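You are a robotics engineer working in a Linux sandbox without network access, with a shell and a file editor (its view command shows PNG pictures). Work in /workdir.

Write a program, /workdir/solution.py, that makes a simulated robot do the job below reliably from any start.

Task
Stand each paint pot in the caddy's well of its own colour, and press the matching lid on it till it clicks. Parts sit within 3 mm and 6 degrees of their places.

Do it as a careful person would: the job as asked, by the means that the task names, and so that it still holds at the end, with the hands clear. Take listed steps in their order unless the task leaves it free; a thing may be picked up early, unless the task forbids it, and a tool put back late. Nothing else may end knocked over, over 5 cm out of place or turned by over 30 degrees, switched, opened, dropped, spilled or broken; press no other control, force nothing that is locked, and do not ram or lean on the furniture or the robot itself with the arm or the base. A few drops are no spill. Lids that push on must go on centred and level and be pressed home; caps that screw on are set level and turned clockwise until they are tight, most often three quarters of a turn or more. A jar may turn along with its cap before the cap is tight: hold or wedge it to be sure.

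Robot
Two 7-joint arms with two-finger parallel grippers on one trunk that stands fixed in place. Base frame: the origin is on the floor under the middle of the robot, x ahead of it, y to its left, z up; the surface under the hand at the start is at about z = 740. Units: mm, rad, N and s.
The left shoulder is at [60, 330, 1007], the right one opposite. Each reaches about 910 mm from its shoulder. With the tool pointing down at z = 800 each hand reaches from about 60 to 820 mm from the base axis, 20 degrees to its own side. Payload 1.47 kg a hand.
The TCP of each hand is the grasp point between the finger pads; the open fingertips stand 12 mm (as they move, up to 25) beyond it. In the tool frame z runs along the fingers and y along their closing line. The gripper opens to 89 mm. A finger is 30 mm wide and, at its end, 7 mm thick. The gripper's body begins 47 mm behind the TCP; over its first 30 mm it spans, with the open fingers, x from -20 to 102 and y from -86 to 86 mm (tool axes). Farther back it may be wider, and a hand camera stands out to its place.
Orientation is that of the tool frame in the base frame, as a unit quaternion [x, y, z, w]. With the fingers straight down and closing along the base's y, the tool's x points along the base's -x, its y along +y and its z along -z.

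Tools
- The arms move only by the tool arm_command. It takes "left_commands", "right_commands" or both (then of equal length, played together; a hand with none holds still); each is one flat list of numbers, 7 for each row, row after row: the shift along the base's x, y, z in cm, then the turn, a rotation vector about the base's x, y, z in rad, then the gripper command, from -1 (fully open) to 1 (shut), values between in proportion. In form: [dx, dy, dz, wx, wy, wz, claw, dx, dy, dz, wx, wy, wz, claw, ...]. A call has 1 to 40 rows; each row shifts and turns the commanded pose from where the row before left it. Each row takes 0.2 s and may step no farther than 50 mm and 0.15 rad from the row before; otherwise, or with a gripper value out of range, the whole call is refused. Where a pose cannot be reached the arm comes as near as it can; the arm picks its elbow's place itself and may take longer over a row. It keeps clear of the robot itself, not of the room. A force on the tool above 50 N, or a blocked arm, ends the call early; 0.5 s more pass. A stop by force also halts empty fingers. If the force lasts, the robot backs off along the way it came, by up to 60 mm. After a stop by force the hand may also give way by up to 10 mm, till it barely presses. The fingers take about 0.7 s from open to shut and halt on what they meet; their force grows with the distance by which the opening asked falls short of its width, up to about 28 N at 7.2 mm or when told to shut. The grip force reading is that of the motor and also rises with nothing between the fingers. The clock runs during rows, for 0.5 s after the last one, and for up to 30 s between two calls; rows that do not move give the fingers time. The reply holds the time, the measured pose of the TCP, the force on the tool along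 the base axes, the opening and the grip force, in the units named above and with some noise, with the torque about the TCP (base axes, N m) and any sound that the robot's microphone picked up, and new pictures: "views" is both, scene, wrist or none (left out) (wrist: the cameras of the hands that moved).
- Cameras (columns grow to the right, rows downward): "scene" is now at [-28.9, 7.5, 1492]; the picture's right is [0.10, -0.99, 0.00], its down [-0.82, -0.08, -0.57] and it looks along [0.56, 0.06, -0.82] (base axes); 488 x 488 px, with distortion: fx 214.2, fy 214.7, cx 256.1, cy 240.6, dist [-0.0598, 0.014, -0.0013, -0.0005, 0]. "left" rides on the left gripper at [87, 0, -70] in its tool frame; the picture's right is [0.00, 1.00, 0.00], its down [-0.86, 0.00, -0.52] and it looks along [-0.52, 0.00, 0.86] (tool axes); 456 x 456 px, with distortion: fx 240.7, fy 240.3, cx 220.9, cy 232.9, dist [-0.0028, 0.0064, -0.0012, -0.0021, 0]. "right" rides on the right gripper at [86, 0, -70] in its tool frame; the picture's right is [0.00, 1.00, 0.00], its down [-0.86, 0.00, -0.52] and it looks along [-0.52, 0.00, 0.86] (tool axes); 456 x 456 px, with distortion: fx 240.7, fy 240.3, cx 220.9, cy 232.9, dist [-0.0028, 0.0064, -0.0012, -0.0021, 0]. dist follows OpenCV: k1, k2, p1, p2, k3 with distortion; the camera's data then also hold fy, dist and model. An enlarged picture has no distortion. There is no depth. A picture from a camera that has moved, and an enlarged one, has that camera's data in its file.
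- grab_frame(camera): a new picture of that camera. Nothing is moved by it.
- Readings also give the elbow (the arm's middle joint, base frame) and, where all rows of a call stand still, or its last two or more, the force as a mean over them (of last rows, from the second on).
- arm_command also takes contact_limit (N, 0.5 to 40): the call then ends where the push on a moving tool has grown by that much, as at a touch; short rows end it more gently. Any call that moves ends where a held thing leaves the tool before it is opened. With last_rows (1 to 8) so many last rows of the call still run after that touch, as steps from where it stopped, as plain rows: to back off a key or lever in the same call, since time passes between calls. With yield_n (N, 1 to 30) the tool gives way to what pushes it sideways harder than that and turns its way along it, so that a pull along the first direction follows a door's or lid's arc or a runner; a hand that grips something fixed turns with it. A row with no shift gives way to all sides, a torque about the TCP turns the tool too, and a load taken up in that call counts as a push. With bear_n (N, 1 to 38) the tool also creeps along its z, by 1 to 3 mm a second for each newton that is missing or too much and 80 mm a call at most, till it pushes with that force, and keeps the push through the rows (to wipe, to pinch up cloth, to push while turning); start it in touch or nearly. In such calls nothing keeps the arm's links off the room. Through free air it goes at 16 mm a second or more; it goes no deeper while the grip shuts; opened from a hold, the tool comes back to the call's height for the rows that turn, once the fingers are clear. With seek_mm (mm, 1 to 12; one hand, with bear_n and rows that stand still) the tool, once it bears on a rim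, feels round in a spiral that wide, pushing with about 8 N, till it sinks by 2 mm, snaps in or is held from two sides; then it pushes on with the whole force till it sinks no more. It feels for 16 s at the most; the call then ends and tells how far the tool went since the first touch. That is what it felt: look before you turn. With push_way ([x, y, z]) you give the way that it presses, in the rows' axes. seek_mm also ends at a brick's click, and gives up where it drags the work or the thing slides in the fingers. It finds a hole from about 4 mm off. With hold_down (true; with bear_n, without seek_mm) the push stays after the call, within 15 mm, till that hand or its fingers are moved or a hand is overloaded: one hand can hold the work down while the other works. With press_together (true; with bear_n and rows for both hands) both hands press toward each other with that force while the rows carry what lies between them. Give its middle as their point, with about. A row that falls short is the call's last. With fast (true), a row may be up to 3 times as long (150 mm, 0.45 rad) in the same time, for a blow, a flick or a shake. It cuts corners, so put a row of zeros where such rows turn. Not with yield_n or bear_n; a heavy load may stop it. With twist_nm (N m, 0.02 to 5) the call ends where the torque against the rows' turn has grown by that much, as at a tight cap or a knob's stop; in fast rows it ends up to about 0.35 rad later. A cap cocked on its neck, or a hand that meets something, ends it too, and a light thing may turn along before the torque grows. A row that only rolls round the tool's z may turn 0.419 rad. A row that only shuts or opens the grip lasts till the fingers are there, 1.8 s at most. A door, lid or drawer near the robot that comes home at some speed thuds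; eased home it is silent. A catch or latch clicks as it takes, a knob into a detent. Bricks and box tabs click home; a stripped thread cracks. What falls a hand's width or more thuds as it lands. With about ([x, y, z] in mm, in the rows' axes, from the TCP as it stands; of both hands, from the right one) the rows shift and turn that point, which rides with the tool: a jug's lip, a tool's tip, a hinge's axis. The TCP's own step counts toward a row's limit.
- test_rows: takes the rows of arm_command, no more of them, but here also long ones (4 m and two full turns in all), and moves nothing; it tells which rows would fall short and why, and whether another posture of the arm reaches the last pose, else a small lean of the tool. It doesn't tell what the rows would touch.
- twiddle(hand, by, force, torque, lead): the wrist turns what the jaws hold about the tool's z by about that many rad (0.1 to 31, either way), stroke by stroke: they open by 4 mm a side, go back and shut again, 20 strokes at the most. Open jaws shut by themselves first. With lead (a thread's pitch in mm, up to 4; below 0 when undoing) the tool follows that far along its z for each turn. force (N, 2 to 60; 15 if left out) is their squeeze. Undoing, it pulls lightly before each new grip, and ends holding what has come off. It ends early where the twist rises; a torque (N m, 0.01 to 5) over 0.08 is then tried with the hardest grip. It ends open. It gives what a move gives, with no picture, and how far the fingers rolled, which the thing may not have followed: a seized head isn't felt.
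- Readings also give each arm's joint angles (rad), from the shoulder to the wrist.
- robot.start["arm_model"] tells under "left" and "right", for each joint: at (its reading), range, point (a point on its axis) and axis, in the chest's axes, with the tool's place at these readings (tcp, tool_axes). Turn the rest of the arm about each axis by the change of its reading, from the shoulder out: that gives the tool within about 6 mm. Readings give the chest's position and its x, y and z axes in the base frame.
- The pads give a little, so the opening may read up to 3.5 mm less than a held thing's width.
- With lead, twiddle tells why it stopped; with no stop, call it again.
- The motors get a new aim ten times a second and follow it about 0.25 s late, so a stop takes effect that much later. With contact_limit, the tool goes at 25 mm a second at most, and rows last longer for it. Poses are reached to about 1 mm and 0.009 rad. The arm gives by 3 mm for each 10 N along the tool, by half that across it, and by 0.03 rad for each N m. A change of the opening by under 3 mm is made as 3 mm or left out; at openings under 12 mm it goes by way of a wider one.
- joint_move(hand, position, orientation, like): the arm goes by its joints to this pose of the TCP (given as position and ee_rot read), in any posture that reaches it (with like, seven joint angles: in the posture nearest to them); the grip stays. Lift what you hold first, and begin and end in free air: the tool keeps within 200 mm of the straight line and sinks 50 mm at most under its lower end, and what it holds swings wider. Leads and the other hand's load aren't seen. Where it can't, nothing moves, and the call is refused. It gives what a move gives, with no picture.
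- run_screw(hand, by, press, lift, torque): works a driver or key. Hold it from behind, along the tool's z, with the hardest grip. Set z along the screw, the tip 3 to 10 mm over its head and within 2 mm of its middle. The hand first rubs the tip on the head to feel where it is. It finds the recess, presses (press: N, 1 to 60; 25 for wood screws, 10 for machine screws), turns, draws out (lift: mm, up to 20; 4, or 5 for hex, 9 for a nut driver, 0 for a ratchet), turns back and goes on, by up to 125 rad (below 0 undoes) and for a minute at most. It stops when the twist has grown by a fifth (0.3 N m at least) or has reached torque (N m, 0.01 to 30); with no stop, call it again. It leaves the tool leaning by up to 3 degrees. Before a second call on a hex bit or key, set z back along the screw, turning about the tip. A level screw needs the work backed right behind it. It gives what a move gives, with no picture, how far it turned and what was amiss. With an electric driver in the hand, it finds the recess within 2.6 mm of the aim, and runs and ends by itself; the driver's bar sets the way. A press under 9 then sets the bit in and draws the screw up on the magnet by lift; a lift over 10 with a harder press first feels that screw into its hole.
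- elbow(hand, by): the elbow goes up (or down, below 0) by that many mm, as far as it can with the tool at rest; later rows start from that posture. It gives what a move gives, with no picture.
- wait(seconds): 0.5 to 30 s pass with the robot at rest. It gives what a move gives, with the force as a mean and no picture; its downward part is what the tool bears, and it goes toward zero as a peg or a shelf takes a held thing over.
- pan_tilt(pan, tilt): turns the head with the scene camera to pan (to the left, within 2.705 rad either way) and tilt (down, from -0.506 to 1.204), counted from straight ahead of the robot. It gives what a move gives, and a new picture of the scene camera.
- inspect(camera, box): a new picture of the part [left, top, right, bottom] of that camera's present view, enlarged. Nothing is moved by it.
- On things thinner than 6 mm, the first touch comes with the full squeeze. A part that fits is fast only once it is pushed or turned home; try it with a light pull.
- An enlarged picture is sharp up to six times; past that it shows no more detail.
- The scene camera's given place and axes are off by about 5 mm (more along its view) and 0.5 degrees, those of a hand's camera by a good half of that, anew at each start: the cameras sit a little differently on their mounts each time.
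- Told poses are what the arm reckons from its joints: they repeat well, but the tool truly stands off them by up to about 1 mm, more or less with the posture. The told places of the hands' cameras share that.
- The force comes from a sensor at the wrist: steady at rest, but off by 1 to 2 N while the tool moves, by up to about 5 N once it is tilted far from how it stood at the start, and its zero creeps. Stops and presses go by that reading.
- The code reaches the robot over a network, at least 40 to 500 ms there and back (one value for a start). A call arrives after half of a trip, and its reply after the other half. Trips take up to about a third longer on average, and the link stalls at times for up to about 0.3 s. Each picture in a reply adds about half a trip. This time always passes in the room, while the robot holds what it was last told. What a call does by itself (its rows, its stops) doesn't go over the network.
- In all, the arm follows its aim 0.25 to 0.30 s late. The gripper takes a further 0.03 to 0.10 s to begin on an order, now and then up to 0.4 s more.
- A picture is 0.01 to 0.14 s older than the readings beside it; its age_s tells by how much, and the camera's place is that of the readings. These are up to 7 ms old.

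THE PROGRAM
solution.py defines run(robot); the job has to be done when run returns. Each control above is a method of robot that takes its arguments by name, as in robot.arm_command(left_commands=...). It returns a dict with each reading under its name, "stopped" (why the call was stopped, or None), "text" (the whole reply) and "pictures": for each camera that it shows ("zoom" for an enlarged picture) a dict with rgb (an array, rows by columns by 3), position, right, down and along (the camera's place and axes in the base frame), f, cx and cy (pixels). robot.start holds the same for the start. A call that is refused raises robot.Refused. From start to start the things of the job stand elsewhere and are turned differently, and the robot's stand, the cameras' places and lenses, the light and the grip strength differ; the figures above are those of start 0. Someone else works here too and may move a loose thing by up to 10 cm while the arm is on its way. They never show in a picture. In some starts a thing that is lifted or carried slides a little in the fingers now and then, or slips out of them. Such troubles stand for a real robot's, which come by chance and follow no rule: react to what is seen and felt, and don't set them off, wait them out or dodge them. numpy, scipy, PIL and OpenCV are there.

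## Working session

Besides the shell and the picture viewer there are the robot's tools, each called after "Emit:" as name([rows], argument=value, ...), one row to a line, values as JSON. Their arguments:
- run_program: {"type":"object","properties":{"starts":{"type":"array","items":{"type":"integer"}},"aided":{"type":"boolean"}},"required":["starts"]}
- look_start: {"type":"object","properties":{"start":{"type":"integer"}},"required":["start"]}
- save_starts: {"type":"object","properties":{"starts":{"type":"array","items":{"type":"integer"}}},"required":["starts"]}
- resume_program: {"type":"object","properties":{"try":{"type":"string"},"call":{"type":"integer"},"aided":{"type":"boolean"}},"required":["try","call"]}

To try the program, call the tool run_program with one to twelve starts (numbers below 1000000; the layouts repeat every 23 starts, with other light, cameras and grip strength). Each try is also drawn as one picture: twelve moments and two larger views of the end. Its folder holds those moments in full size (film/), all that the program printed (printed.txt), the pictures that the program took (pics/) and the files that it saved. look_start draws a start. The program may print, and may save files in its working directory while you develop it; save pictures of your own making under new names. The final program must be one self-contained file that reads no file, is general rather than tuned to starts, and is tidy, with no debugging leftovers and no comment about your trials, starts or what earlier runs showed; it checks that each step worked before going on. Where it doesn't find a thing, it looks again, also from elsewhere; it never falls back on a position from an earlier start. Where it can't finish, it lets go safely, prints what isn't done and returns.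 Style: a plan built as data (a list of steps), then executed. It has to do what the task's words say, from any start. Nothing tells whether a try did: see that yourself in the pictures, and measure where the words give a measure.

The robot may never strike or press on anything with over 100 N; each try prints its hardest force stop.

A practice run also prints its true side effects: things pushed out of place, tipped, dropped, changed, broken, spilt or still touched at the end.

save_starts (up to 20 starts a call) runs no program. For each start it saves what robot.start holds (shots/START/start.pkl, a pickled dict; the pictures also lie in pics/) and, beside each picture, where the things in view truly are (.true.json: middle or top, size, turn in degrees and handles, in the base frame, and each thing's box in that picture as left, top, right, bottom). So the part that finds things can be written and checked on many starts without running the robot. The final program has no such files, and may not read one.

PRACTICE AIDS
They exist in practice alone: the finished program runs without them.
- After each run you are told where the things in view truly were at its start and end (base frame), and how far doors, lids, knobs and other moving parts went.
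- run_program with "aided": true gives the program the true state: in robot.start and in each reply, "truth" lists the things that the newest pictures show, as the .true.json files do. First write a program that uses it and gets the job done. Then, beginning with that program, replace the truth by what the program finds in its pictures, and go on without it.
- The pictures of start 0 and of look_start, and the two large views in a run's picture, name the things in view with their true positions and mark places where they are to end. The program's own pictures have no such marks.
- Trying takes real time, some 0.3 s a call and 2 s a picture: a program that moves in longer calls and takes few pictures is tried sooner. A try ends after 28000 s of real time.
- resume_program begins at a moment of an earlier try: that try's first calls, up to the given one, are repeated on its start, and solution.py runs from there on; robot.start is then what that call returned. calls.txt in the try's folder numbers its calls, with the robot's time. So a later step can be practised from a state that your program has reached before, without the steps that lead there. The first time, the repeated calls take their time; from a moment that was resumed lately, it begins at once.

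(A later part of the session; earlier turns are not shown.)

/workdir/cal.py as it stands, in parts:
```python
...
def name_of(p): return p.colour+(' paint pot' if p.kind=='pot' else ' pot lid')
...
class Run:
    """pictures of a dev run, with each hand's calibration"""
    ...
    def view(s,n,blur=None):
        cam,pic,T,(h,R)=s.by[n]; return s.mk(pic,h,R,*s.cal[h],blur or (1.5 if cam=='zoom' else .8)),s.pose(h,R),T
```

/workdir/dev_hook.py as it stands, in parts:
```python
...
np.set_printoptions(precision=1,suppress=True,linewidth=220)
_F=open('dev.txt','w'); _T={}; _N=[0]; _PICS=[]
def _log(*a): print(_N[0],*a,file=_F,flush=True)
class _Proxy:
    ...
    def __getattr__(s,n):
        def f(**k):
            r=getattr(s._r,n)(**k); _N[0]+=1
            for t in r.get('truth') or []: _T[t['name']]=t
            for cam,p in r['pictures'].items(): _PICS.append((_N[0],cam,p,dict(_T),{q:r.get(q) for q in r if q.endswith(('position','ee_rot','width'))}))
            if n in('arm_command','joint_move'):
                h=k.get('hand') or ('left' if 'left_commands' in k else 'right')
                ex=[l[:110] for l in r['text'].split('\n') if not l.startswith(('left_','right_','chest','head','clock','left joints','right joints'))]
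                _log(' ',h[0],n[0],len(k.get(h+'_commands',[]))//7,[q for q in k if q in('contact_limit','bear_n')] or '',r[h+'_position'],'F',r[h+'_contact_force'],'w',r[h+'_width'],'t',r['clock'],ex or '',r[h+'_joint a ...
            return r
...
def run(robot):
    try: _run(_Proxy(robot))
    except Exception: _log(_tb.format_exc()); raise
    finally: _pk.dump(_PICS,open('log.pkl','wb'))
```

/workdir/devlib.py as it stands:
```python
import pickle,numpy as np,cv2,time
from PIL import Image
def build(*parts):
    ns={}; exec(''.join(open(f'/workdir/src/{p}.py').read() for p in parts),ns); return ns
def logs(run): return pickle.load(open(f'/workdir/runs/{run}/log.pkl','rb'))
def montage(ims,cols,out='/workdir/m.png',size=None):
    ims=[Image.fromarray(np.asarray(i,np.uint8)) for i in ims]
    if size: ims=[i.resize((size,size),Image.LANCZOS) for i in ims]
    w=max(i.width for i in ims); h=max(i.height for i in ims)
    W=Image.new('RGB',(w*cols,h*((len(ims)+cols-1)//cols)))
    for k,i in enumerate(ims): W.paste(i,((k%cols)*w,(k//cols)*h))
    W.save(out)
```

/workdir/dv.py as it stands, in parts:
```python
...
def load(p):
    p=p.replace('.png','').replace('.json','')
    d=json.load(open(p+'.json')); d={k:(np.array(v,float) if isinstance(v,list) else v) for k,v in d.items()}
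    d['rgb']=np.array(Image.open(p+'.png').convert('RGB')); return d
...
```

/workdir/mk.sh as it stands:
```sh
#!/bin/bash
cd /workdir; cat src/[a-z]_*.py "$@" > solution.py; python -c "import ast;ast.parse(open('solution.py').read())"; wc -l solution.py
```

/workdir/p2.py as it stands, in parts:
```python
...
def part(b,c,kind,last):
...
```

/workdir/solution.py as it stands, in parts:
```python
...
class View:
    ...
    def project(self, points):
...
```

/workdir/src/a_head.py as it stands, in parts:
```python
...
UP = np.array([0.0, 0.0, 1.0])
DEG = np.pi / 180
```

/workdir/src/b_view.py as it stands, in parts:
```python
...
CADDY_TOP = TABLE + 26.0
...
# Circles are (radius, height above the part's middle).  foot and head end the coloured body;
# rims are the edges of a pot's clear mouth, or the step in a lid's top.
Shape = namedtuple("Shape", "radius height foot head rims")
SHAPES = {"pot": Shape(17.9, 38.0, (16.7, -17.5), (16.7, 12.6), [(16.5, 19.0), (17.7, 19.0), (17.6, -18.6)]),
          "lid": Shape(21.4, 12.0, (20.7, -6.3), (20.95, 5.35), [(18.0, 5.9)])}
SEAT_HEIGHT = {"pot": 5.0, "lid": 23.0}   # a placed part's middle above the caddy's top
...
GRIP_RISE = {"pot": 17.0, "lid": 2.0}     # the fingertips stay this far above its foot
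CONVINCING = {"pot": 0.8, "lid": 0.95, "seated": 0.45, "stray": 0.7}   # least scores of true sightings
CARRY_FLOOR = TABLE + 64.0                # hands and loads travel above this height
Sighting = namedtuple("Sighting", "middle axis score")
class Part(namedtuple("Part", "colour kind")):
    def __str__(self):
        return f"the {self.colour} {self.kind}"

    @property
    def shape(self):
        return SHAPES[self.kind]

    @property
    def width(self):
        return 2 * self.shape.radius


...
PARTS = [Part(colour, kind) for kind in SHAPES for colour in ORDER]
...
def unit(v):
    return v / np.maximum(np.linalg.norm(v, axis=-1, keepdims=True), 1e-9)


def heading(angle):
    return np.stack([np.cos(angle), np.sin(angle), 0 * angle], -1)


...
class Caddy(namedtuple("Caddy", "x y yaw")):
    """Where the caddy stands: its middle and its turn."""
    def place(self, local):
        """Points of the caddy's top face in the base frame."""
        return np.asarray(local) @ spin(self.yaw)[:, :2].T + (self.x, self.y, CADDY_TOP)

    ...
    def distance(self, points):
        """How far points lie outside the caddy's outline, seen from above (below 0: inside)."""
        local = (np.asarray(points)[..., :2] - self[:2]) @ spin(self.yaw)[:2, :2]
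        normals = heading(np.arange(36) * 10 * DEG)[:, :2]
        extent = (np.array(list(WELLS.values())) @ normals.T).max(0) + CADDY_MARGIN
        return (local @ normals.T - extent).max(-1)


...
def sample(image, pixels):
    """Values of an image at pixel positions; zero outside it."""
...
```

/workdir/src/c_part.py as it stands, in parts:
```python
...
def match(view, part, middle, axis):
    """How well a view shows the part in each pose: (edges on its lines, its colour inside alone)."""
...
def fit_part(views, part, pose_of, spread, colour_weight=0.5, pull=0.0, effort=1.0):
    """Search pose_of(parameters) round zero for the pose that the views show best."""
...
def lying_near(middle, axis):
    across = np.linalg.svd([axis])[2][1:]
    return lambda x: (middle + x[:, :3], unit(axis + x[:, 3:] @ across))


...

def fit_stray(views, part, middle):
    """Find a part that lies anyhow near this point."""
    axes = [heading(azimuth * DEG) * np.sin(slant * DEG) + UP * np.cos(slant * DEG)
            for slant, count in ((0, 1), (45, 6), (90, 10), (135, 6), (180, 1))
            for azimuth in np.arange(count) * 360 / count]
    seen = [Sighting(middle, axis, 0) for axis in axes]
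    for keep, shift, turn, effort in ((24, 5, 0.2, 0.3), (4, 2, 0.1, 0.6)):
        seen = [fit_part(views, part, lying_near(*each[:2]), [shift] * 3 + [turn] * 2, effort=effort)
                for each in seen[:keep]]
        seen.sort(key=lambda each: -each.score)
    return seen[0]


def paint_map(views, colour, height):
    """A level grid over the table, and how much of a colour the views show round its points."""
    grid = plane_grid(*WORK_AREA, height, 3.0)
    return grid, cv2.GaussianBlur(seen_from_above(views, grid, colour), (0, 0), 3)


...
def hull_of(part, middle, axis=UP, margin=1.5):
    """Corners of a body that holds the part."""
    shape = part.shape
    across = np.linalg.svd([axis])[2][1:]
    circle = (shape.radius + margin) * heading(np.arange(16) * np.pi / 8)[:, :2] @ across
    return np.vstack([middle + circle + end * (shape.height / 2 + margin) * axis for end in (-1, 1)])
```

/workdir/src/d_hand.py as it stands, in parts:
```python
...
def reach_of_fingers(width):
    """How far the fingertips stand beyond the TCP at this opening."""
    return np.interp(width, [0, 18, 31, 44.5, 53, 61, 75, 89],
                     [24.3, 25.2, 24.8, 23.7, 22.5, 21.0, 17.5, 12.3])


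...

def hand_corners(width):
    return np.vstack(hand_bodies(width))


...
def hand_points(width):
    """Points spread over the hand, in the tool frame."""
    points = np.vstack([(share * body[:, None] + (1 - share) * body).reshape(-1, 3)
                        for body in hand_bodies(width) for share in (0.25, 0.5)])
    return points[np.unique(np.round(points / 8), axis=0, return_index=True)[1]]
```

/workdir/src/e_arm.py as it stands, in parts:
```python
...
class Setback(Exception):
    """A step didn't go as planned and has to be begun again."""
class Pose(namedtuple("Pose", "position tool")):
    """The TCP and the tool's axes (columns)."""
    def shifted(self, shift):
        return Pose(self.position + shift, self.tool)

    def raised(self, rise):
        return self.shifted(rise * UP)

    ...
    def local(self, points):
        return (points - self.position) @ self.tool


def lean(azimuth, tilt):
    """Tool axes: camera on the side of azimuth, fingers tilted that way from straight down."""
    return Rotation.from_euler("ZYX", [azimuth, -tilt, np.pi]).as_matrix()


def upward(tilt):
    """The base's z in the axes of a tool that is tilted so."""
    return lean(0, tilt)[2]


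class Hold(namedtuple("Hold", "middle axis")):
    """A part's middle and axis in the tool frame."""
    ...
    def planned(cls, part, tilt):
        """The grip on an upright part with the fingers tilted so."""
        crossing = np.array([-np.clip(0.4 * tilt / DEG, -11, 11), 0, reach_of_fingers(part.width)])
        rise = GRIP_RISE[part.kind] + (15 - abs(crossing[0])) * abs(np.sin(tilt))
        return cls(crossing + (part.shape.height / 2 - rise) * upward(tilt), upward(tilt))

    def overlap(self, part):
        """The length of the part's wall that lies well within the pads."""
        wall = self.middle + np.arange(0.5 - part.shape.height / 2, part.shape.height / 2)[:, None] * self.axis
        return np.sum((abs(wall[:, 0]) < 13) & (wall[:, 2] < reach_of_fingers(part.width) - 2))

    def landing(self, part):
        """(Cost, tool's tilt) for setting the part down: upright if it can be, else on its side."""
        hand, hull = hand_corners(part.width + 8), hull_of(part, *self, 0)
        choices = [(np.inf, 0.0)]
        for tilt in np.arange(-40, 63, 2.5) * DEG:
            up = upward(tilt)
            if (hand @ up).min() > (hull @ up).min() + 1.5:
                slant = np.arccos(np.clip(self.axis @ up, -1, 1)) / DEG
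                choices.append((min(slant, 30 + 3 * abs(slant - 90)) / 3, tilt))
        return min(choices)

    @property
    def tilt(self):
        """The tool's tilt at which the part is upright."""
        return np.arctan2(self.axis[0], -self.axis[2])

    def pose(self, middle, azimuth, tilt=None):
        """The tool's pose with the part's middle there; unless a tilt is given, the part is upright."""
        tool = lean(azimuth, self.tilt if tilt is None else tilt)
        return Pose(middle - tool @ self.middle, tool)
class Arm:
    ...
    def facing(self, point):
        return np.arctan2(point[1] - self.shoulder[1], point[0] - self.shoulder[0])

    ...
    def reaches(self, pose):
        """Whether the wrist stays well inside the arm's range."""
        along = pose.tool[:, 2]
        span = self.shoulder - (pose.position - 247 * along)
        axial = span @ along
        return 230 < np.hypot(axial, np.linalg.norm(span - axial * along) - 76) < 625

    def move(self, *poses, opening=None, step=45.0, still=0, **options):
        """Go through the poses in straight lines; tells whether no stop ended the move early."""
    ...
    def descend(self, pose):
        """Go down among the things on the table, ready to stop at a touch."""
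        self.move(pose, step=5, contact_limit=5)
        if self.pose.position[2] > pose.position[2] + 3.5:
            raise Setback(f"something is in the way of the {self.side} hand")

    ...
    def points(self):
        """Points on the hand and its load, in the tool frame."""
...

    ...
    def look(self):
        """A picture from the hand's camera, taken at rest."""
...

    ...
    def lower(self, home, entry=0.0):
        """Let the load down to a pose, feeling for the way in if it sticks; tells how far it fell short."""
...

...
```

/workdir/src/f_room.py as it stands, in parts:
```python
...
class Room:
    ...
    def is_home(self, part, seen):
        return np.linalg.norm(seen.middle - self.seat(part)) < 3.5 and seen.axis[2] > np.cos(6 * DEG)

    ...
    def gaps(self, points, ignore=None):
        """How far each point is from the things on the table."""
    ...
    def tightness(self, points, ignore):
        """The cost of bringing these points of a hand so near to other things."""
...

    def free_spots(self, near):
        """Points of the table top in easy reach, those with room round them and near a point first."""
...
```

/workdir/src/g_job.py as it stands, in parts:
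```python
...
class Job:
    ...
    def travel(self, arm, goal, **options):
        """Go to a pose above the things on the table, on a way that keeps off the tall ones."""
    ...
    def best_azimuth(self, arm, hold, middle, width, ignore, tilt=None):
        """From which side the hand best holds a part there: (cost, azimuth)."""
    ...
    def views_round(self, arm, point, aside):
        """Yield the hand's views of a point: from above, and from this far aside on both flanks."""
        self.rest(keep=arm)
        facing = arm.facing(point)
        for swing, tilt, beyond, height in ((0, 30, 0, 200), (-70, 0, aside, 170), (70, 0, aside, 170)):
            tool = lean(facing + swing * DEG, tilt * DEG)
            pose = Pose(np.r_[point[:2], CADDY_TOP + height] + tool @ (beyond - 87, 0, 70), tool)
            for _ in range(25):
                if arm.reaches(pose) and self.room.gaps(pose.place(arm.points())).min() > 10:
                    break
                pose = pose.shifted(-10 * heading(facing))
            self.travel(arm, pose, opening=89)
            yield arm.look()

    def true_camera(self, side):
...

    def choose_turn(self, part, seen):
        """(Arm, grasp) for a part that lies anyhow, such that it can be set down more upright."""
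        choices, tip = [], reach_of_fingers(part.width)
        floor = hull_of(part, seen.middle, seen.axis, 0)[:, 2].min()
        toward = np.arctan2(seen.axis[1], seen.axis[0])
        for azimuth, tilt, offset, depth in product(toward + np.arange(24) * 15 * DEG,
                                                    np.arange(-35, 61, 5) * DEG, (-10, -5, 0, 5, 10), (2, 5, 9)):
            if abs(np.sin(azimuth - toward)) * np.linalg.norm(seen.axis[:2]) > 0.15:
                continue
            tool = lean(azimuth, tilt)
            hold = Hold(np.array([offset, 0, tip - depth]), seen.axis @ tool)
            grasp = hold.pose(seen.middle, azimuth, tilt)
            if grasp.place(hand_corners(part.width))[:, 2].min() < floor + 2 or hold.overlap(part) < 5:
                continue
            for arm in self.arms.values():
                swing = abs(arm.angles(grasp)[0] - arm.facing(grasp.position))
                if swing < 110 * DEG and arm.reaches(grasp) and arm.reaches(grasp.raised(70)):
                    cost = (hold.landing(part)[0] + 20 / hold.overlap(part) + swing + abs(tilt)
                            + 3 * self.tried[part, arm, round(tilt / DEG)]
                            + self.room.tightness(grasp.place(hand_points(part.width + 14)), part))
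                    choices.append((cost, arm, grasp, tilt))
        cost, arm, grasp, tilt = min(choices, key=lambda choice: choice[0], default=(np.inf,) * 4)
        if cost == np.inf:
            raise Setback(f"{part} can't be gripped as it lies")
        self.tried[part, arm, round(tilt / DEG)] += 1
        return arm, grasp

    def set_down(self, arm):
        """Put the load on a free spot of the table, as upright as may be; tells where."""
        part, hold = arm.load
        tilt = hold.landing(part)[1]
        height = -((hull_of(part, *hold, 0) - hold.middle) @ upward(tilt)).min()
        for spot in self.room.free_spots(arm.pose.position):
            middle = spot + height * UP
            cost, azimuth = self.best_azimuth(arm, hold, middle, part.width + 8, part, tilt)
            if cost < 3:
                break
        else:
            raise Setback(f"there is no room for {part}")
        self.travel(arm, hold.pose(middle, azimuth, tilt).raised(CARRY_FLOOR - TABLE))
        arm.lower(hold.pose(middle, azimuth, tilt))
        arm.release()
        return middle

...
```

```bash
cd /workdir; sed -n '/^119 FIT/,/^122 == recover/p' runs/014_start10/dev.txt | cut -c1-200; sed -n '/^360 == examine/,/^365 == recover/p' runs/014_start10/dev.txt | cut -c1-250; ls -la --time-style=full-iso runs/014_start1*/{solution.py,dev.txt,log.pkl,film.png} | cut -c24-; cat > t12.py <<'EOF'
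from cal import *
r=Run('014_start10')
ims=[]
for n0 in (140,159,179):
    for n in (n0-6,n0-3,n0):
        cam,pic,T,_=r.by[n]; v,P,T=r.view(n); c=v.project(np.array(T['yellow pot lid']['centre'],float)).astype(int)
        ims.append(np.pad(pic['rgb'],((130,130),(130,130),(0,0)))[c[1]:c[1]+260,c[0]:c[0]+260]); print(cam,pic['rgb'].shape)
montage(ims,3,size=340)
EOF
python t12.py
```

```text
119 FIT the yellow lid 2 [509.1 -42.2 746. ] lean 0.0 score 1.18 err [ 0.1 -0.2  0. ] 0
120   l a 4 ['contact_limit'] [509.4, -42.4, 767.3] F [0.2, 0.5, -0.1] w 58.8 t 245.4  
121   l a 1  [509.3, -42.4, 767.3] F [-0.1, 0.2, 0.0] w 0.0 t 246.9  
122   l a 1  [509.3, -42.4, 767.3] F [0.2, 0.2, -0.1] w 59.2 t 248.1  
122 SETBACK the fingers missed the yellow lid
122 == recover
360 == examine the yellow lid [460.  160.  761.5]
361   r a 16  [330.1, -478.9, 949.7] F [0.0, 0.5, -0.1] w 51.2 t 864.7  
362   l a 6  [253.3, 362.6, 899.7] F [0.3, -0.2, 0.5] w 88.8 t 866.5 ["left hand out of reach, approached as far as the arm can: row 4 (row 4: the arm would meet the robot's body; s"] 
363   l a 3  [252.3, 360.8, 900.1] F [0.2, -0.4, 0.1] w 88.8 t 867.3 ["left hand out of reach, approached as far as the arm can: row 1 (row 1: the arm would meet the robot's body; s"] 
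364   l a 3  [252.4, 360.6, 900.1] F [0.0, -0.4, 0.4] w 88.8 t 868.2 ["left hand out of reach, approached as far as the arm can: row 1 (row 1: the arm would meet the robot's body; s"] 
365   l a 3  [252.4, 360.7, 900.1] F [0.1, -0.3, 0.5] w 88.8 t 869.1 ["left hand out of reach, approached as far as the arm can: row 1 (row 1: the arm would meet the robot's body; s"] 
365 SETBACK the left arm fell short of its aim
365 == recover
t     49380 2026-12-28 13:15:08.130129476 +0000 runs/014_start10/dev.txt
t    978690 1970-01-01 00:00:00.000000000 +0000 runs/014_start10/film.png
t 126036057 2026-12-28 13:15:08.266129470 +0000 runs/014_start10/log.pkl
t     58000 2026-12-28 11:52:09.812546254 +0000 runs/014_start10/solution.py
t     24824 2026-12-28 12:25:00.398402577 +0000 runs/014_start11/dev.txt
t    986667 1970-01-01 00:00:00.000000000 +0000 runs/014_start11/film.png
t  46399408 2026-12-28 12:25:00.438264548 +0000 runs/014_start11/log.pkl
t     58000 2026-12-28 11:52:09.894724352 +0000 runs/014_start11/solution.py
zoom (456, 456, 3)
zoom (456, 456, 3)
zoom (456, 456, 3)
zoom (456, 456, 3)
zoom (456, 456, 3)
zoom (456, 456, 3)
zoom (456, 456, 3)
zoom (456, 456, 3)
zoom (456, 456, 3)
```

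View /workdir/m.png

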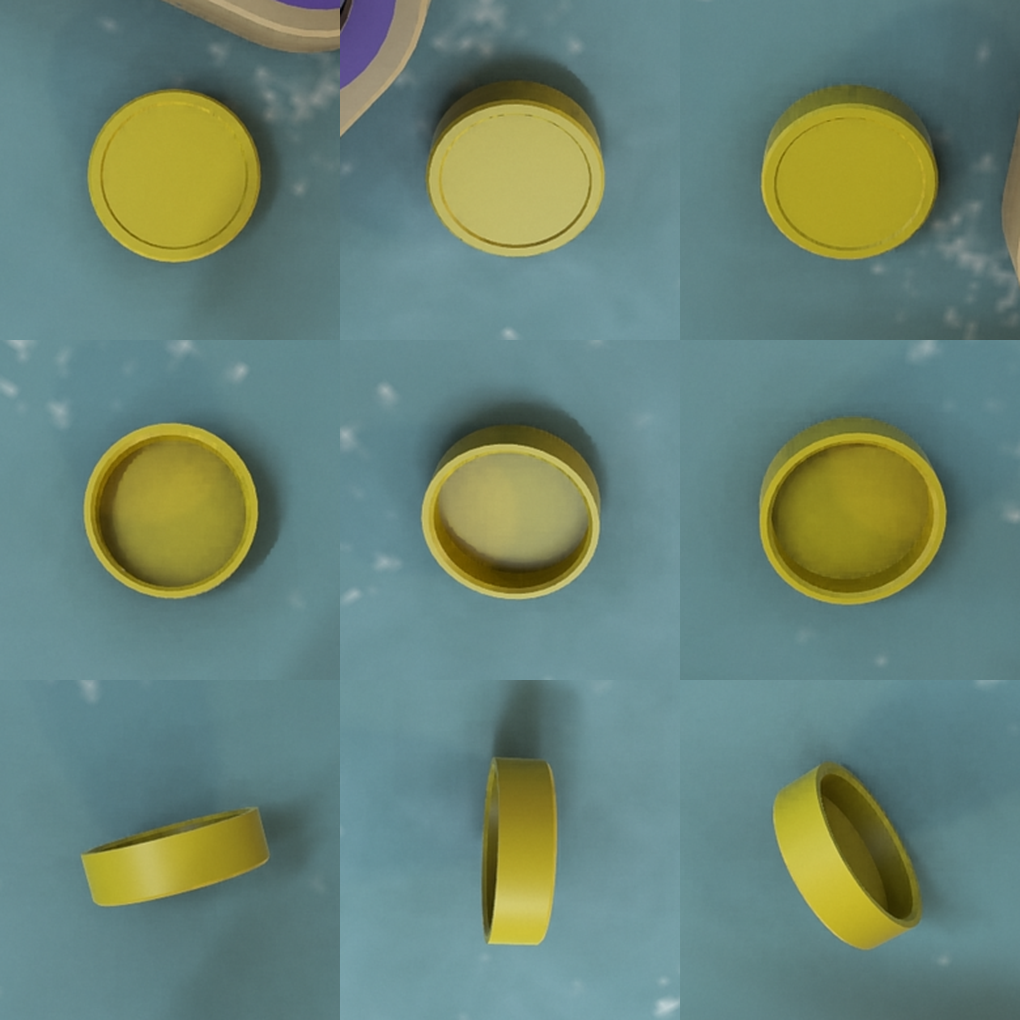

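```bash
cd /workdir; python - <<'EOF'
p='src/c_part.py'; s=open(p).read()
s=s.replace('''def fit_stray(views, part, middle):''','''def hollowness(view, seen):
    """Evidence that a lid's axis points to its hollow end: there the inner wall's shade isn't the rim's."""
    toward = unit(view.eye - seen.middle)
    slope = toward @ seen.axis
    out = seen.axis * np.sign(slope)
    away = unit(out * abs(slope) - toward)
    angles = np.linspace(-0.7, 0.7, 15)[:, None]
    arc = np.cos(angles) * away + np.sin(angles) * np.cross(out, away)
    depth = min(6.0, 8 * abs(slope) / np.sqrt(1.001 - slope ** 2))
    rim, wall = (np.log(sample(view.rgb, view.project(seen.middle + radius * arc + height * out)).sum(-1) + 9)
                 for radius, height in ((19.7, 6), (18.3, 6 - depth)))
    return (min(np.median(abs(rim - wall)), 0.3) - 0.12) * slope * np.sqrt(1.001 - slope ** 2)


def fit_stray(views, part, middle):''')
open(p,'w').write(s)
EOF
cat > t12.py <<'EOF'
from cal import *
import re
r=Run('014_start10'); lines=open('runs/014_start10/dev.txt').read().split('\n')
def raw(v,s):
    slope=unit(v.eye-s.middle)@s.axis; return (round(hollowness(v,s)/(slope*np.sqrt(1.001-slope**2))+.12,2),round(float(np.degrees(np.arccos(slope)))))
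for l in lines:
    m=re.match(r'(\d+) STRAY the (\w+) (\w+) \[(.*?)\] \[(.*?)\]',l)
    if m:
        n=int(m[1]); ns=[k for k in range(n-8,n+1) if k in r.by and r.by[k][0]=='zoom'][-3:]; V=[r.view(k)[0] for k in ns]; p=Part(m[2],m[3]); T=r.by[n][2][name_of(p)]
        t0=time.time(); s=fit_stray(V,p,np.array(m[4].split(),float)); print(n,T['tilt'],round(np.degrees(np.arccos(s.axis[2]))),[raw(v,s) for v in V],round(sum(hollowness(v,s) for v in V),3),round(time.time()-t0,1))
for run in('014_start10','014_start11','010_start5'):
    r=Run(run); out=[]
    for l in open(f'runs/{run}/dev.txt'):
        m=re.match(r'(\d+) FIT the (\w+) lid 2 \[(.*?)\].* (\d+)$',l)
        if m: out.append((m[2][:3],int(m[4]),float(raw(r.view(int(m[1]))[0],Sighting(np.array(m[3].split(),float),UP,1))[0])))
    print(out)
EOF
python t12.py | sed 's/np.float..//g'
```

```text
140 0 176 [((0.16), 178), ((0.0), 149), ((0.01), 152)] 0.095 9.1
159 180 177 [((0.29), 173), ((0.3), 154), ((0.3), 152)] -0.167 8.5
179 94 94 [((0.12), 95), ((0.3), 97), ((0.3), 110)] -0.08 9.0
201 0 177 [((0.18), 177), ((0.01), 150), ((0.01), 152)] 0.091 7.9
220 180 178 [((0.3), 173), ((0.3), 148), ((0.3), 150)] -0.182 6.4
289 180 174 [((0.3), 174), ((0.3), 157), ((0.3), 146)] -0.169 8.7
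308 94 95 [((0.02), 95), ((0.25), 77), ((0.3), 124)] -0.047 7.2
330 0 178 [((0.13), 177), ((0.03), 155), ((0.03), 150)] 0.072 4.9
349 180 178 [((0.3), 173), ((0.3), 148), ((0.3), 152)] -0.179 7.8
[('yel', 0, 0.01), ('yel', 0, 0.03), ('yel', 180, 0.3), ('yel', 180, 0.3), ('yel', 180, 0.3), ('yel', 180, 0.3), ('ora', 0, 0.01), ('ora', 0, 0.09), ('red', 0, 0.16), ('red', 0, 0.06), ('pur', 0, 0.07), ('pur', 0, 0.18), ('blu', 0, 0.04), ('blu', 0, 0.07), ('gre', 0, 0.08), ('gre', 0, 0.14)]
[('yel', 0, 0.01), ('yel', 0, 0.04), ('ora', 0, 0.03), ('ora', 0, 0.12), ('red', 0, 0.04), ('red', 0, 0.16), ('pur', 0, 0.07), ('pur', 0, 0.04), ('blu', 0, 0.06), ('blu', 0, 0.15), ('gre', 0, 0.07), ('gre', 0, 0.12)]
[('yel', 0, 0.01), ('yel', 0, 0.03), ('ora', 0, 0.02), ('ora', 0, 0.03), ('ora', 0, 0.03), ('ora', 0, 0.04), ('red', 0, 0.05), ('red', 0, 0.12), ('pur', 0, 0.04), ('pur', 0, 0.06), ('blu', 0, 0.06), ('blu', 0, 0.01), ('gre', 0, 0.02), ('gre', 0, 0.13)]
```

```bash
cd /workdir; df -h . | tail -1; free -g | head -2; for r in 008_start2 008_start9 009_start0 009_start8; do ls -la --time-style=full-iso runs/$r/{solution.py,log.pkl} | awk '{print $7,$9}'; tail -1 runs/$r/calls.txt; done
python - <<'EOF'
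p='src/c_part.py'; s=open(p).read()
s=s.replace('''    return (min(np.median(abs(rim - wall)), 0.3) - 0.12) * slope * np.sqrt(1.001 - slope ** 2)''','''    return (min(np.median(abs(rim - wall)), 0.3) - 0.15) * slope * np.sqrt(1.001 - slope ** 2)''')
a=s.index('    seen = [Sighting(middle, axis, 0) for axis in axes]'); b=s.index('def paint_map')
s=s[:a]+'''
    def refined(middle, axis, shift, turn, effort):
        return fit_part(views, part, lying_near(middle, axis), [shift] * 3 + [turn] * 2, effort=effort)

    rough = sorted((refined(middle, axis, 5, 0.2, 0.25) for axis in axes), key=lambda seen: -seen.score)
    seen = max((refined(*seen[:2], 2, 0.1, 0.5) for seen in rough[:4]), key=lambda seen: seen.score)
    if part.kind == "lid" and sum(hollowness(view, seen) for view in views) > 0:
        return refined(seen.middle, -seen.axis, 1, 0.05, 0.5)
    return seen


'''+s[b:]
open(p,'w').write(s)
p='src/b_view.py'; s=open(p).read()
s=s.replace('[(18.0, 5.9)])}','[(18.0, 5.9), (18.5, -6.0)])}').replace("# rims are the edges of a pot's clear mouth, or the step in a lid's top.","# rims are the edges of a pot's clear mouth and base, or a lid's groove and inner edge.")
open(p,'w').write(s)
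EOF
cat > t12.py <<'EOF'
from cal import *
import re,sys
for run in sys.argv[1:]:
  r=Run(run); lines=open(f'runs/{run}/dev.txt').read().split('\n')
  for l in lines:
    m=re.match(r'(\d+) STRAY the (\w+) (\w+) \[(.*?)\] \[(.*?)\]',l)
    if m:
        n=int(m[1]); ns=[k for k in range(n-12,n+1) if k in r.by and r.by[k][0]=='zoom'][-3:]; V=[r.view(k)[0] for k in ns]; p=Part(m[2],m[3]); T=r.by[n][2][name_of(p)]
        t0=time.time(); s=fit_stray(V,p,np.array(m[4].split(),float)); print(n,p,T['tilt'],round(np.degrees(np.arccos(s.axis[2]))),s.middle-T['centre'],'%.2f %.3f %.1fs'%(s.score,sum(hollowness(v,s) for v in V),time.time()-t0))
EOF
python t12.py 014_start10
```

```text
/dev/vda        252G  2.2G   79G   3% /
               total        used        free      shared  buff/cache   available
Mem:               3           0           3           0           0           3
10:00:15.610654574 runs/008_start2/log.pkl
09:43:00.579205912 runs/008_start2/solution.py
174 324.8 s inspect
10:00:59.378652609 runs/008_start9/log.pkl
09:43:00.498269643 runs/008_start9/solution.py
167 338.8 s inspect
10:36:28.910556974 runs/009_start0/log.pkl
10:35:59.646992744 runs/009_start0/solution.py
10 15.9 s grab_frame
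10:36:05.458558027 runs/009_start8/log.pkl
10:35:34.672065649 runs/009_start8/solution.py
10 13.8 s grab_frame
140 the yellow lid 0 5 [-0.53 -0.95  0.9 ] 1.12 -0.112 8.8s
159 the yellow lid 180 179 [-0.55 -0.36 -0.14] 1.24 -0.140 7.6s
179 the yellow lid 94 94 [-0.54 -1.37  0.69] 1.23 -0.063 8.1s
201 the yellow lid 0 4 [-0.35 -0.99  0.51] 1.14 -0.112 8.7s
220 the yellow lid 180 179 [-0.3  -0.5   0.18] 1.24 -0.152 7.8s
289 the yellow lid 180 178 [-0.81 -0.55 -0.7 ] 1.16 -0.129 7.9s
308 the yellow lid 94 95 [-0.54 -0.39  0.14] 1.10 -0.038 8.1s
330 the yellow lid 0 2 [0.07 0.13 0.01] 1.05 -0.100 7.9s
349 the yellow lid 180 178 [-0.83 -0.41 -0.51] 1.19 -0.148 7.3s
```

```bash
cd /workdir; python - <<'EOF'
p='src/e_arm.py'; s=open(p).read()
a=s.index('    def landing(self, part)'); b=s.index('    @property\n    def tilt')
s=s[:a]+'''    def landing(self, part):
        """How to let the part go so that it comes upright, or a pot that can't on its side.

        Returns the cost, the tool's tilt and the height of the part's middle above the table.
        """
        hand, hull = hand_corners(part.width + 8) - self.middle, hull_of(part, 0, self.axis, 0)
        choices = []
        for tilt in np.arange(-65, 63, 2.5) * DEG:
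            up = upward(tilt)
            height = -(hull @ up).min()
            fall = max(1.5 - (hand @ up).min() - height, 0)
            slant = np.arccos(np.clip(self.axis @ up, -1, 1)) / DEG
            cost = slant / 10 + max(slant - RIGHTS_ITSELF[part.kind], 0)
            if part.kind == "pot":
                cost = min(cost, 15 + abs(slant - 90)) + fall
            choices.append((cost + fall / 3, tilt, height + fall))
        return min(choices)

'''+s[b:]
open(p,'w').write(s)
p='src/b_view.py'; s=open(p).read()
s=s.replace('CONVINCING =','RIGHTS_ITSELF = {"pot": 15, "lid": 58}    # let go at up to this slant (degrees), it comes upright\nCONVINCING =')
open(p,'w').write(s)
p='src/f_room.py'; s=open(p).read()
s=s.replace('np.cos(6 * DEG)','np.cos(8 * DEG)')
open(p,'w').write(s)
p='src/g_job.py'; s=open(p).read()
s=s.replace('''        tilt = hold.landing(part)[1]
        height = -((hull_of(part, *hold, 0) - hold.middle) @ upward(tilt)).min()
''','''        _, tilt, height = hold.landing(part)
''')
s=s.replace('''        arm.lower(hold.pose(middle, azimuth, tilt))
''','''        arm.lower(hold.pose(middle, azimuth, tilt))
''')
s=s.replace('''            for _ in range(25):
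                if arm.reaches(pose) and self.room.gaps(pose.place(arm.points())).min() > 10:
                    break
                pose = pose.shifted(-10 * heading(facing))
            self.travel(arm, pose, opening=89)
            yield arm.look()
''','''            nearby = [pose.shifted(shift * heading(facing)) for shift in sorted(range(-240, 130, 15), key=abs)]
            pose = next((pose for pose in nearby if arm.reaches(pose)
                         and self.room.gaps(pose.place(hand_points(89))).min() > 10), None)
            if pose is None:
                raise Setback(f"the {arm.side} hand can't get a view of {point.round()}")
            self.travel(arm, pose, opening=89)
            yield arm.look()
''')
s=s.replace('np.arange(-35, 61, 5) * DEG','np.arange(-35, 63, 2.5) * DEG')
s=s.replace("(-10, -5, 0, 5, 10), (2, 5, 9)","(-11, -5, 0, 5, 11), (2.5, 5, 9)")
open(p,'w').write(s)
EOF
cat > t13.py <<'EOF'
from cal import *
st=pickle.load(open('shots/0/start.pkl','rb'))
class R: start=st
J=Job(R()); J.room.caddy=Caddy(686,43,-1.5); J.room.clutter=[]
for kind,mid,ax in(('lid',(430,-76,746),(0,0,-1)),('lid',(780,-176,746),(0,0,-1)),('pot',(430,-76,759),(0,0,-1)),('pot',(430,-176,758),(1,0,0)),('pot',(430,-176,758),(-1,0,0)),('pot',(780,-176,758),(1,0,0)),('pot',(780,-176,758),(0,1,0)),('pot',(700,50,777),(0,.3,.95)),('lid',(700,50,772),(0,0,1)),('lid',(500,50,760),(0.7,0,.7))):
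    p=Part('red',kind); s=Sighting(np.array(mid,float),unit(np.array(ax,float)),1); t0=time.time(); J.tried.clear()
    a,g=J.choose_turn(p,s); h=Hold(g.local(s.middle),s.axis@g.tool); c,t,H=h.landing(p)
    print(kind,mid,ax,a.side,a.angles(g)/DEG,h.middle,'overlap',h.overlap(p),'land %.1f tilt %.0f H %.0f slant %.0f'%(c,t/DEG,H,np.arccos(h.axis@upward(t))/DEG),'%.1fs'%(time.time()-t0))
EOF
python t13.py
```

```text
lid (430, -76, 746) (0, 0, -1) left [-45. -25.] [11.    0.   21.34] overlap 7 land 45.0 tilt 63 H 25 slant 92 4.4s
lid (780, -176, 746) (0, 0, -1) right [15. 25.] [-11.     0.    21.34] overlap 7 land 58.8 tilt -65 H 75 slant 90 1.2s
pot (430, -76, 759) (0, 0, -1) left [-45.  -27.5] [-0.    0.   19.41] overlap 22 land 15.0 tilt 63 H 18 slant 90 36.9s
pot (430, -176, 758) (1, 0, 0) right [  0.  -27.5] [-0.   -0.   15.41] overlap 30 land 0.0 tilt 63 H 19 slant 0 1.8s
pot (430, -176, 758) (-1, 0, 0) left [-0.  47.5] [-0.   -0.   19.41] overlap 23 land 0.0 tilt -42 H 19 slant 0 1.7s
pot (780, -176, 758) (1, 0, 0) right [ 0. 10.] [-0.   -0.   15.41] overlap 26 land 15.0 tilt 10 H 18 slant 90 0.9sTraceback (most recent call last):
  File "/workdir/t13.py", line 7, in <module>
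    a,g=J.choose_turn(p,s); h=Hold(g.local(s.middle),s.axis@g.tool); c,t,H=h.landing(p)
        ~~~~~~~~~~~~~^^^^^
  File "<string>", line 1019, in choose_turn
Setback: the red pot can't be gripped as it lies
```

```bash
cd /workdir; python - <<'EOF'
p='src/e_arm.py'; s=open(p).read()
s=s.replace('''    return lean(0, tilt)[2]
''','''    return np.stack([np.sin(tilt), 0 * tilt, -np.cos(tilt)], -1)
''')
s=s.replace('''        return np.sum((abs(wall[:, 0]) < 13) & (wall[:, 2] < reach_of_fingers(part.width) - 2))''','''        return np.sum((abs(wall[:, 0]) < 14) & (wall[:, 2] < reach_of_fingers(part.width) - 1))''')
a=s.index('        hand, hull = hand_corners(part.width + 8) - self'); b=s.index('    @property\n    def tilt')
s=s[:a]+'''        tilts = np.arange(-65, 63, 2.5) * DEG
        ups = upward(tilts).T
        height = -(hull_of(part, 0, self.axis, 0) @ ups).min(0)
        fall = np.maximum(1.5 - ((hand_corners(part.width + 8) - self.middle) @ ups).min(0) - height, 0)
        slant = np.arccos(np.clip(self.axis @ ups, -1, 1)) / DEG
        cost = slant / 10 + np.maximum(slant - RIGHTS_ITSELF[part.kind], 0)
        if part.kind == "pot":
            cost = np.minimum(cost, 15 + abs(slant - 90)) + fall
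        return min(zip(cost + fall / 3, tilts, height + fall))

'''+s[b:]
open(p,'w').write(s)
p='src/d_hand.py'; s=open(p).read()
s=s.replace('def hand_corners','@cache\ndef hand_corners')
open(p,'w').write(s)
p='src/g_job.py'; s=open(p).read()
a=s.index('    def choose_turn'); b=s.index('    def set_down')
s=s[:a]+'''    def choose_turn(self, part, seen):
        """(Arm, grasp) for a part that lies anyhow, such that it can be set down more upright."""
        floor = hull_of(part, seen.middle, seen.axis, 0)[:, 2].min()
        frame = lean(np.arctan2(seen.axis[1], seen.axis[0]), -np.arccos(seen.axis[2])) @ lean(0, 0)
        choices = []
        for degrees in range(-180, 180, 3):
            tools = [frame @ lean(roll * DEG, degrees * DEG) for roll in range(0, 360, 15)]
            tools = [tool for tool in tools if tool[2, 2] < -0.45 and abs(tool[2, 1]) < 0.55]
            for offset, depth in product((-11, -5, 0, 5, 11), (1, 4, 9)):
                hold = Hold(np.array([offset, 0, reach_of_fingers(part.width) - depth]), upward(degrees * DEG))
                if not tools or hold.overlap(part) < 5:
                    continue
                cost = hold.landing(part)[0] + 20 / hold.overlap(part)
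                for tool, arm in product(tools, self.arms.values()):
                    grasp = Pose(seen.middle - tool @ hold.middle, tool)
                    if (grasp.place(hand_corners(part.width + 14))[:, 2].min() > floor + 2
                            and arm.reaches(grasp) and arm.reaches(grasp.raised(70))):
                        swing = abs(arm.angles(grasp)[0] - arm.facing(grasp.position))
                        grip = part, arm, degrees // 15
                        awkward = swing ** 2 + 3 * abs(tool[2, 1]) + tool[2, 2] + 3 * self.tried[grip]
                        choices.append((cost + awkward, grip, grasp))
        best = np.inf, None, None
        for cost, grip, grasp in sorted(choices, key=lambda choice: choice[0]):
            if cost < best[0]:
                cost += self.room.tightness(grasp.place(hand_points(part.width + 14)), part)
                best = min(best, (cost, grip, grasp), key=lambda choice: choice[0])
        if best[0] == np.inf:
            raise Setback(f"{part} can't be gripped as it lies")
        self.tried[best[1]] += 1
        return best[1][1], best[2]

'''+s[b:]
open(p,'w').write(s)
EOF
sed -i "s/print(kind,mid,ax,a.side,a.angles(g)\/DEG,/print(kind,mid,ax,a.side,a.angles(g)\/DEG,'roll %.0f'%(np.arcsin(g.tool[2,1])\/DEG),h.axis,/" t13.py; python t13.py
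```

```text
lid (430, -76, 746) (0, 0, -1) left [-45.  63.] roll -0 [-0.89  0.    0.45] [-11.     0.    22.84] overlap 6 land 19.1 tilt -58 H 56 slant 59 0.7s
lid (780, -176, 746) (0, 0, -1) right [15. 63.] roll -0 [-0.89  0.    0.45] [-11.    -0.    22.84] overlap 6 land 19.1 tilt -58 H 56 slant 59 0.5s
pot (430, -76, 759) (0, 0, -1) left [-45. -30.] roll -0 [0.5  0.   0.87] [-5.   -0.   15.41] overlap 27 land 15.0 tilt 60 H 18 slant 90 1.2s
pot (430, -176, 758) (1, 0, 0) right [  0. -30.] roll 0 [ 0.87  0.   -0.5 ] [ 0.   -0.   15.41] overlap 32 land 0.0 tilt 60 H 19 slant 0 0.4s
pot (430, -176, 758) (-1, 0, 0) left [ 0. 45.] roll -0 [-0.71 -0.   -0.71] [ 0.    0.   20.41] overlap 23 land 0.0 tilt -45 H 19 slant 0 0.4s
pot (780, -176, 758) (1, 0, 0) right [ 0. 15.] roll 0 [0.97 0.   0.26] [-5.   -0.   15.41] overlap 28 land 15.0 tilt 15 H 18 slant 90 0.3s
pot (780, -176, 758) (0, 1, 0) right [ 90. -18.] roll 15 [ 0.95 -0.   -0.31] [-0.   -0.   20.41] overlap 25 land 0.9 tilt 63 H 22 slant 9 0.3s
pot (700, 50, 777) (0, 0.3, 0.95) right [75.67 13.04] roll 4 [ 0.5   0.   -0.87] [-5.    0.   23.41] overlap 19 land 0.0 tilt 30 H 19 slant nan 1.2s
lid (700, 50, 772) (0, 0, 1) left [-30.   0.] roll 0 [ 0.  0. -1.] [11.   -0.   22.84] overlap 6 land 0.0 tilt 0 H 6 slant 0 0.5s
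lid (500, 50, 760) (0.7, 0, 0.7) left [  0. -12.] roll 0 [ 0.54  0.   -0.84] [-11.    -0.    19.84] overlap 10 land 0.0 tilt 32 H 6 slant 0 0.5s/workdir/t13.py:8: RuntimeWarning: invalid value encountered in arccos
  print(kind,mid,ax,a.side,a.angles(g)/DEG,'roll %.0f'%(np.arcsin(g.tool[2,1])/DEG),h.axis,h.middle,'overlap',h.overlap(p),'land %.1f tilt %.0f H %.0f slant %.0f'%(c,t/DEG,H,np.arccos(h.axis@upward(t))/DEG),'%.1fs'%(time.time()-t0))
```

```bash
cd /workdir; python - <<'EOF'
p='src/g_job.py'; s=open(p).read()
s=s.replace("cost = hold.landing(part)[0] + 20 / hold.overlap(part)\n","cost = hold.landing(part)[0] + 20 / hold.overlap(part) + abs(offset) / 20\n")
open(p,'w').write(s)
p='dev_hook.py'; s=open(p).read()
s=s.replace("_PICS=[]","_PF=open('log.pkl','wb'); _T0=_tm.time()")
s=s.replace("_PICS.append((_N[0],cam,p,dict(_T),{q:r.get(q) for q in r if q.endswith(('position','ee_rot','width'))}))","_pk.dump((_N[0],cam,p,dict(_T),{q:r.get(q) for q in r if q.endswith(('position','ee_rot','width'))}),_PF)")
s=s.replace("finally: _pk.dump(_PICS,open('log.pkl','wb'))","finally: _PF.close(); import resource; _log('END real %.0f cpu %.0f mem %.0f'%(_tm.time()-_T0,_tm.process_time(),resource.getrusage(0).ru_maxrss/1e3))")
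open(p,'w').write(s)
p='devlib.py'; s=open(p).read()
s=s.replace("def logs(run): return pickle.load(open(f'/workdir/runs/{run}/log.pkl','rb'))","""def logs(run):
    f=open(f'/workdir/runs/{run}/log.pkl','rb'); out=[]
    while True:
        try: out.append(pickle.load(f))
        except EOFError: break
    return out[0] if len(out)==1 else out""")
open(p,'w').write(s)
EOF
cat > dev_inject.py <<'EOF'
# ---- injected drops
_INJ={}
_pick=Job.pick; _cg=Job.choose_grip
def _plan(s):
    if not hasattr(s,'_rng'):
        s._rng=np.random.default_rng(int(s.robot.start['left_position'][0]*10+s.robot.start['right_position'][2]*7))
        pots=s._rng.choice(6,2,replace=False); lids=s._rng.choice(6,2,replace=False)
        _INJ[PARTS[pots[0]]]='drop'; _INJ[PARTS[pots[1]]]=s._rng.choice(['lie','lie','flip'])
        _INJ[PARTS[6+lids[0]]]='drop'; _INJ[PARTS[6+lids[1]]]=s._rng.choice(['flip','drop'])
def choose_grip(s,part,a,b):
    _plan(s); arm,hold=_cg(s,part,a,b)
    if _INJ.get(part)=='flip': hold=Hold.planned(part,50*DEG)
    return arm,hold
def pick(s,arm,part,hold):
    _pick(s,arm,part,hold); mode=_INJ.pop(part,None); rng=s._rng
    if not mode: return
    _log('INJECT',mode,part); hold=arm.load[1]
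    if mode=='drop':
        for _ in range(50):
            m=s.room.caddy.place((rng.uniform(-150,150),rng.uniform(-85,85)))+(CARRY_FLOOR-CADDY_TOP+part.shape.height/2)*UP
            c,az=s.best_azimuth(arm,hold,m,50,part)
            if c<9 and s.room.caddy.distance(m)<10: break
        s.travel(arm,hold.pose(m,az))
    else:
        tilt=(62 if mode=='lie' else -70)*DEG
        H=-((hand_corners(60)-hold.middle)@upward(tilt)).min()+6
        for spot in s.room.free_spots(arm.pose.position):
            m=spot+max(H,30)*UP; c,az=s.best_azimuth(arm,hold,m,50,part,tilt)
            if c<3: break
        az+=rng.uniform(-.5,.5)
        s.travel(arm,hold.pose(m,az,tilt).raised(70)); arm.descend(hold.pose(m,az,tilt))
    arm.load=None; arm.move(opening=part.width+14)
    raise Setback('injected drop of %s'%(part,))
Job.pick=pick; Job.choose_grip=choose_grip
EOF
cat > ev.sh <<'EOF'
#!/bin/bash
# events of runs
for r in "$@"; do echo "## $r"; grep -E "SETBACK|INJECT|STRAY|TURN|END|Error|Traceback|== examine" /workdir/runs/$r/dev.txt | sed -e 's/the //g' -e 's/  */ /g' | cut -c1-150; done
EOF
chmod +x ev.sh; ./mk.sh dev_hook.py dev_inject.py
```

```text
1292 solution.py
```

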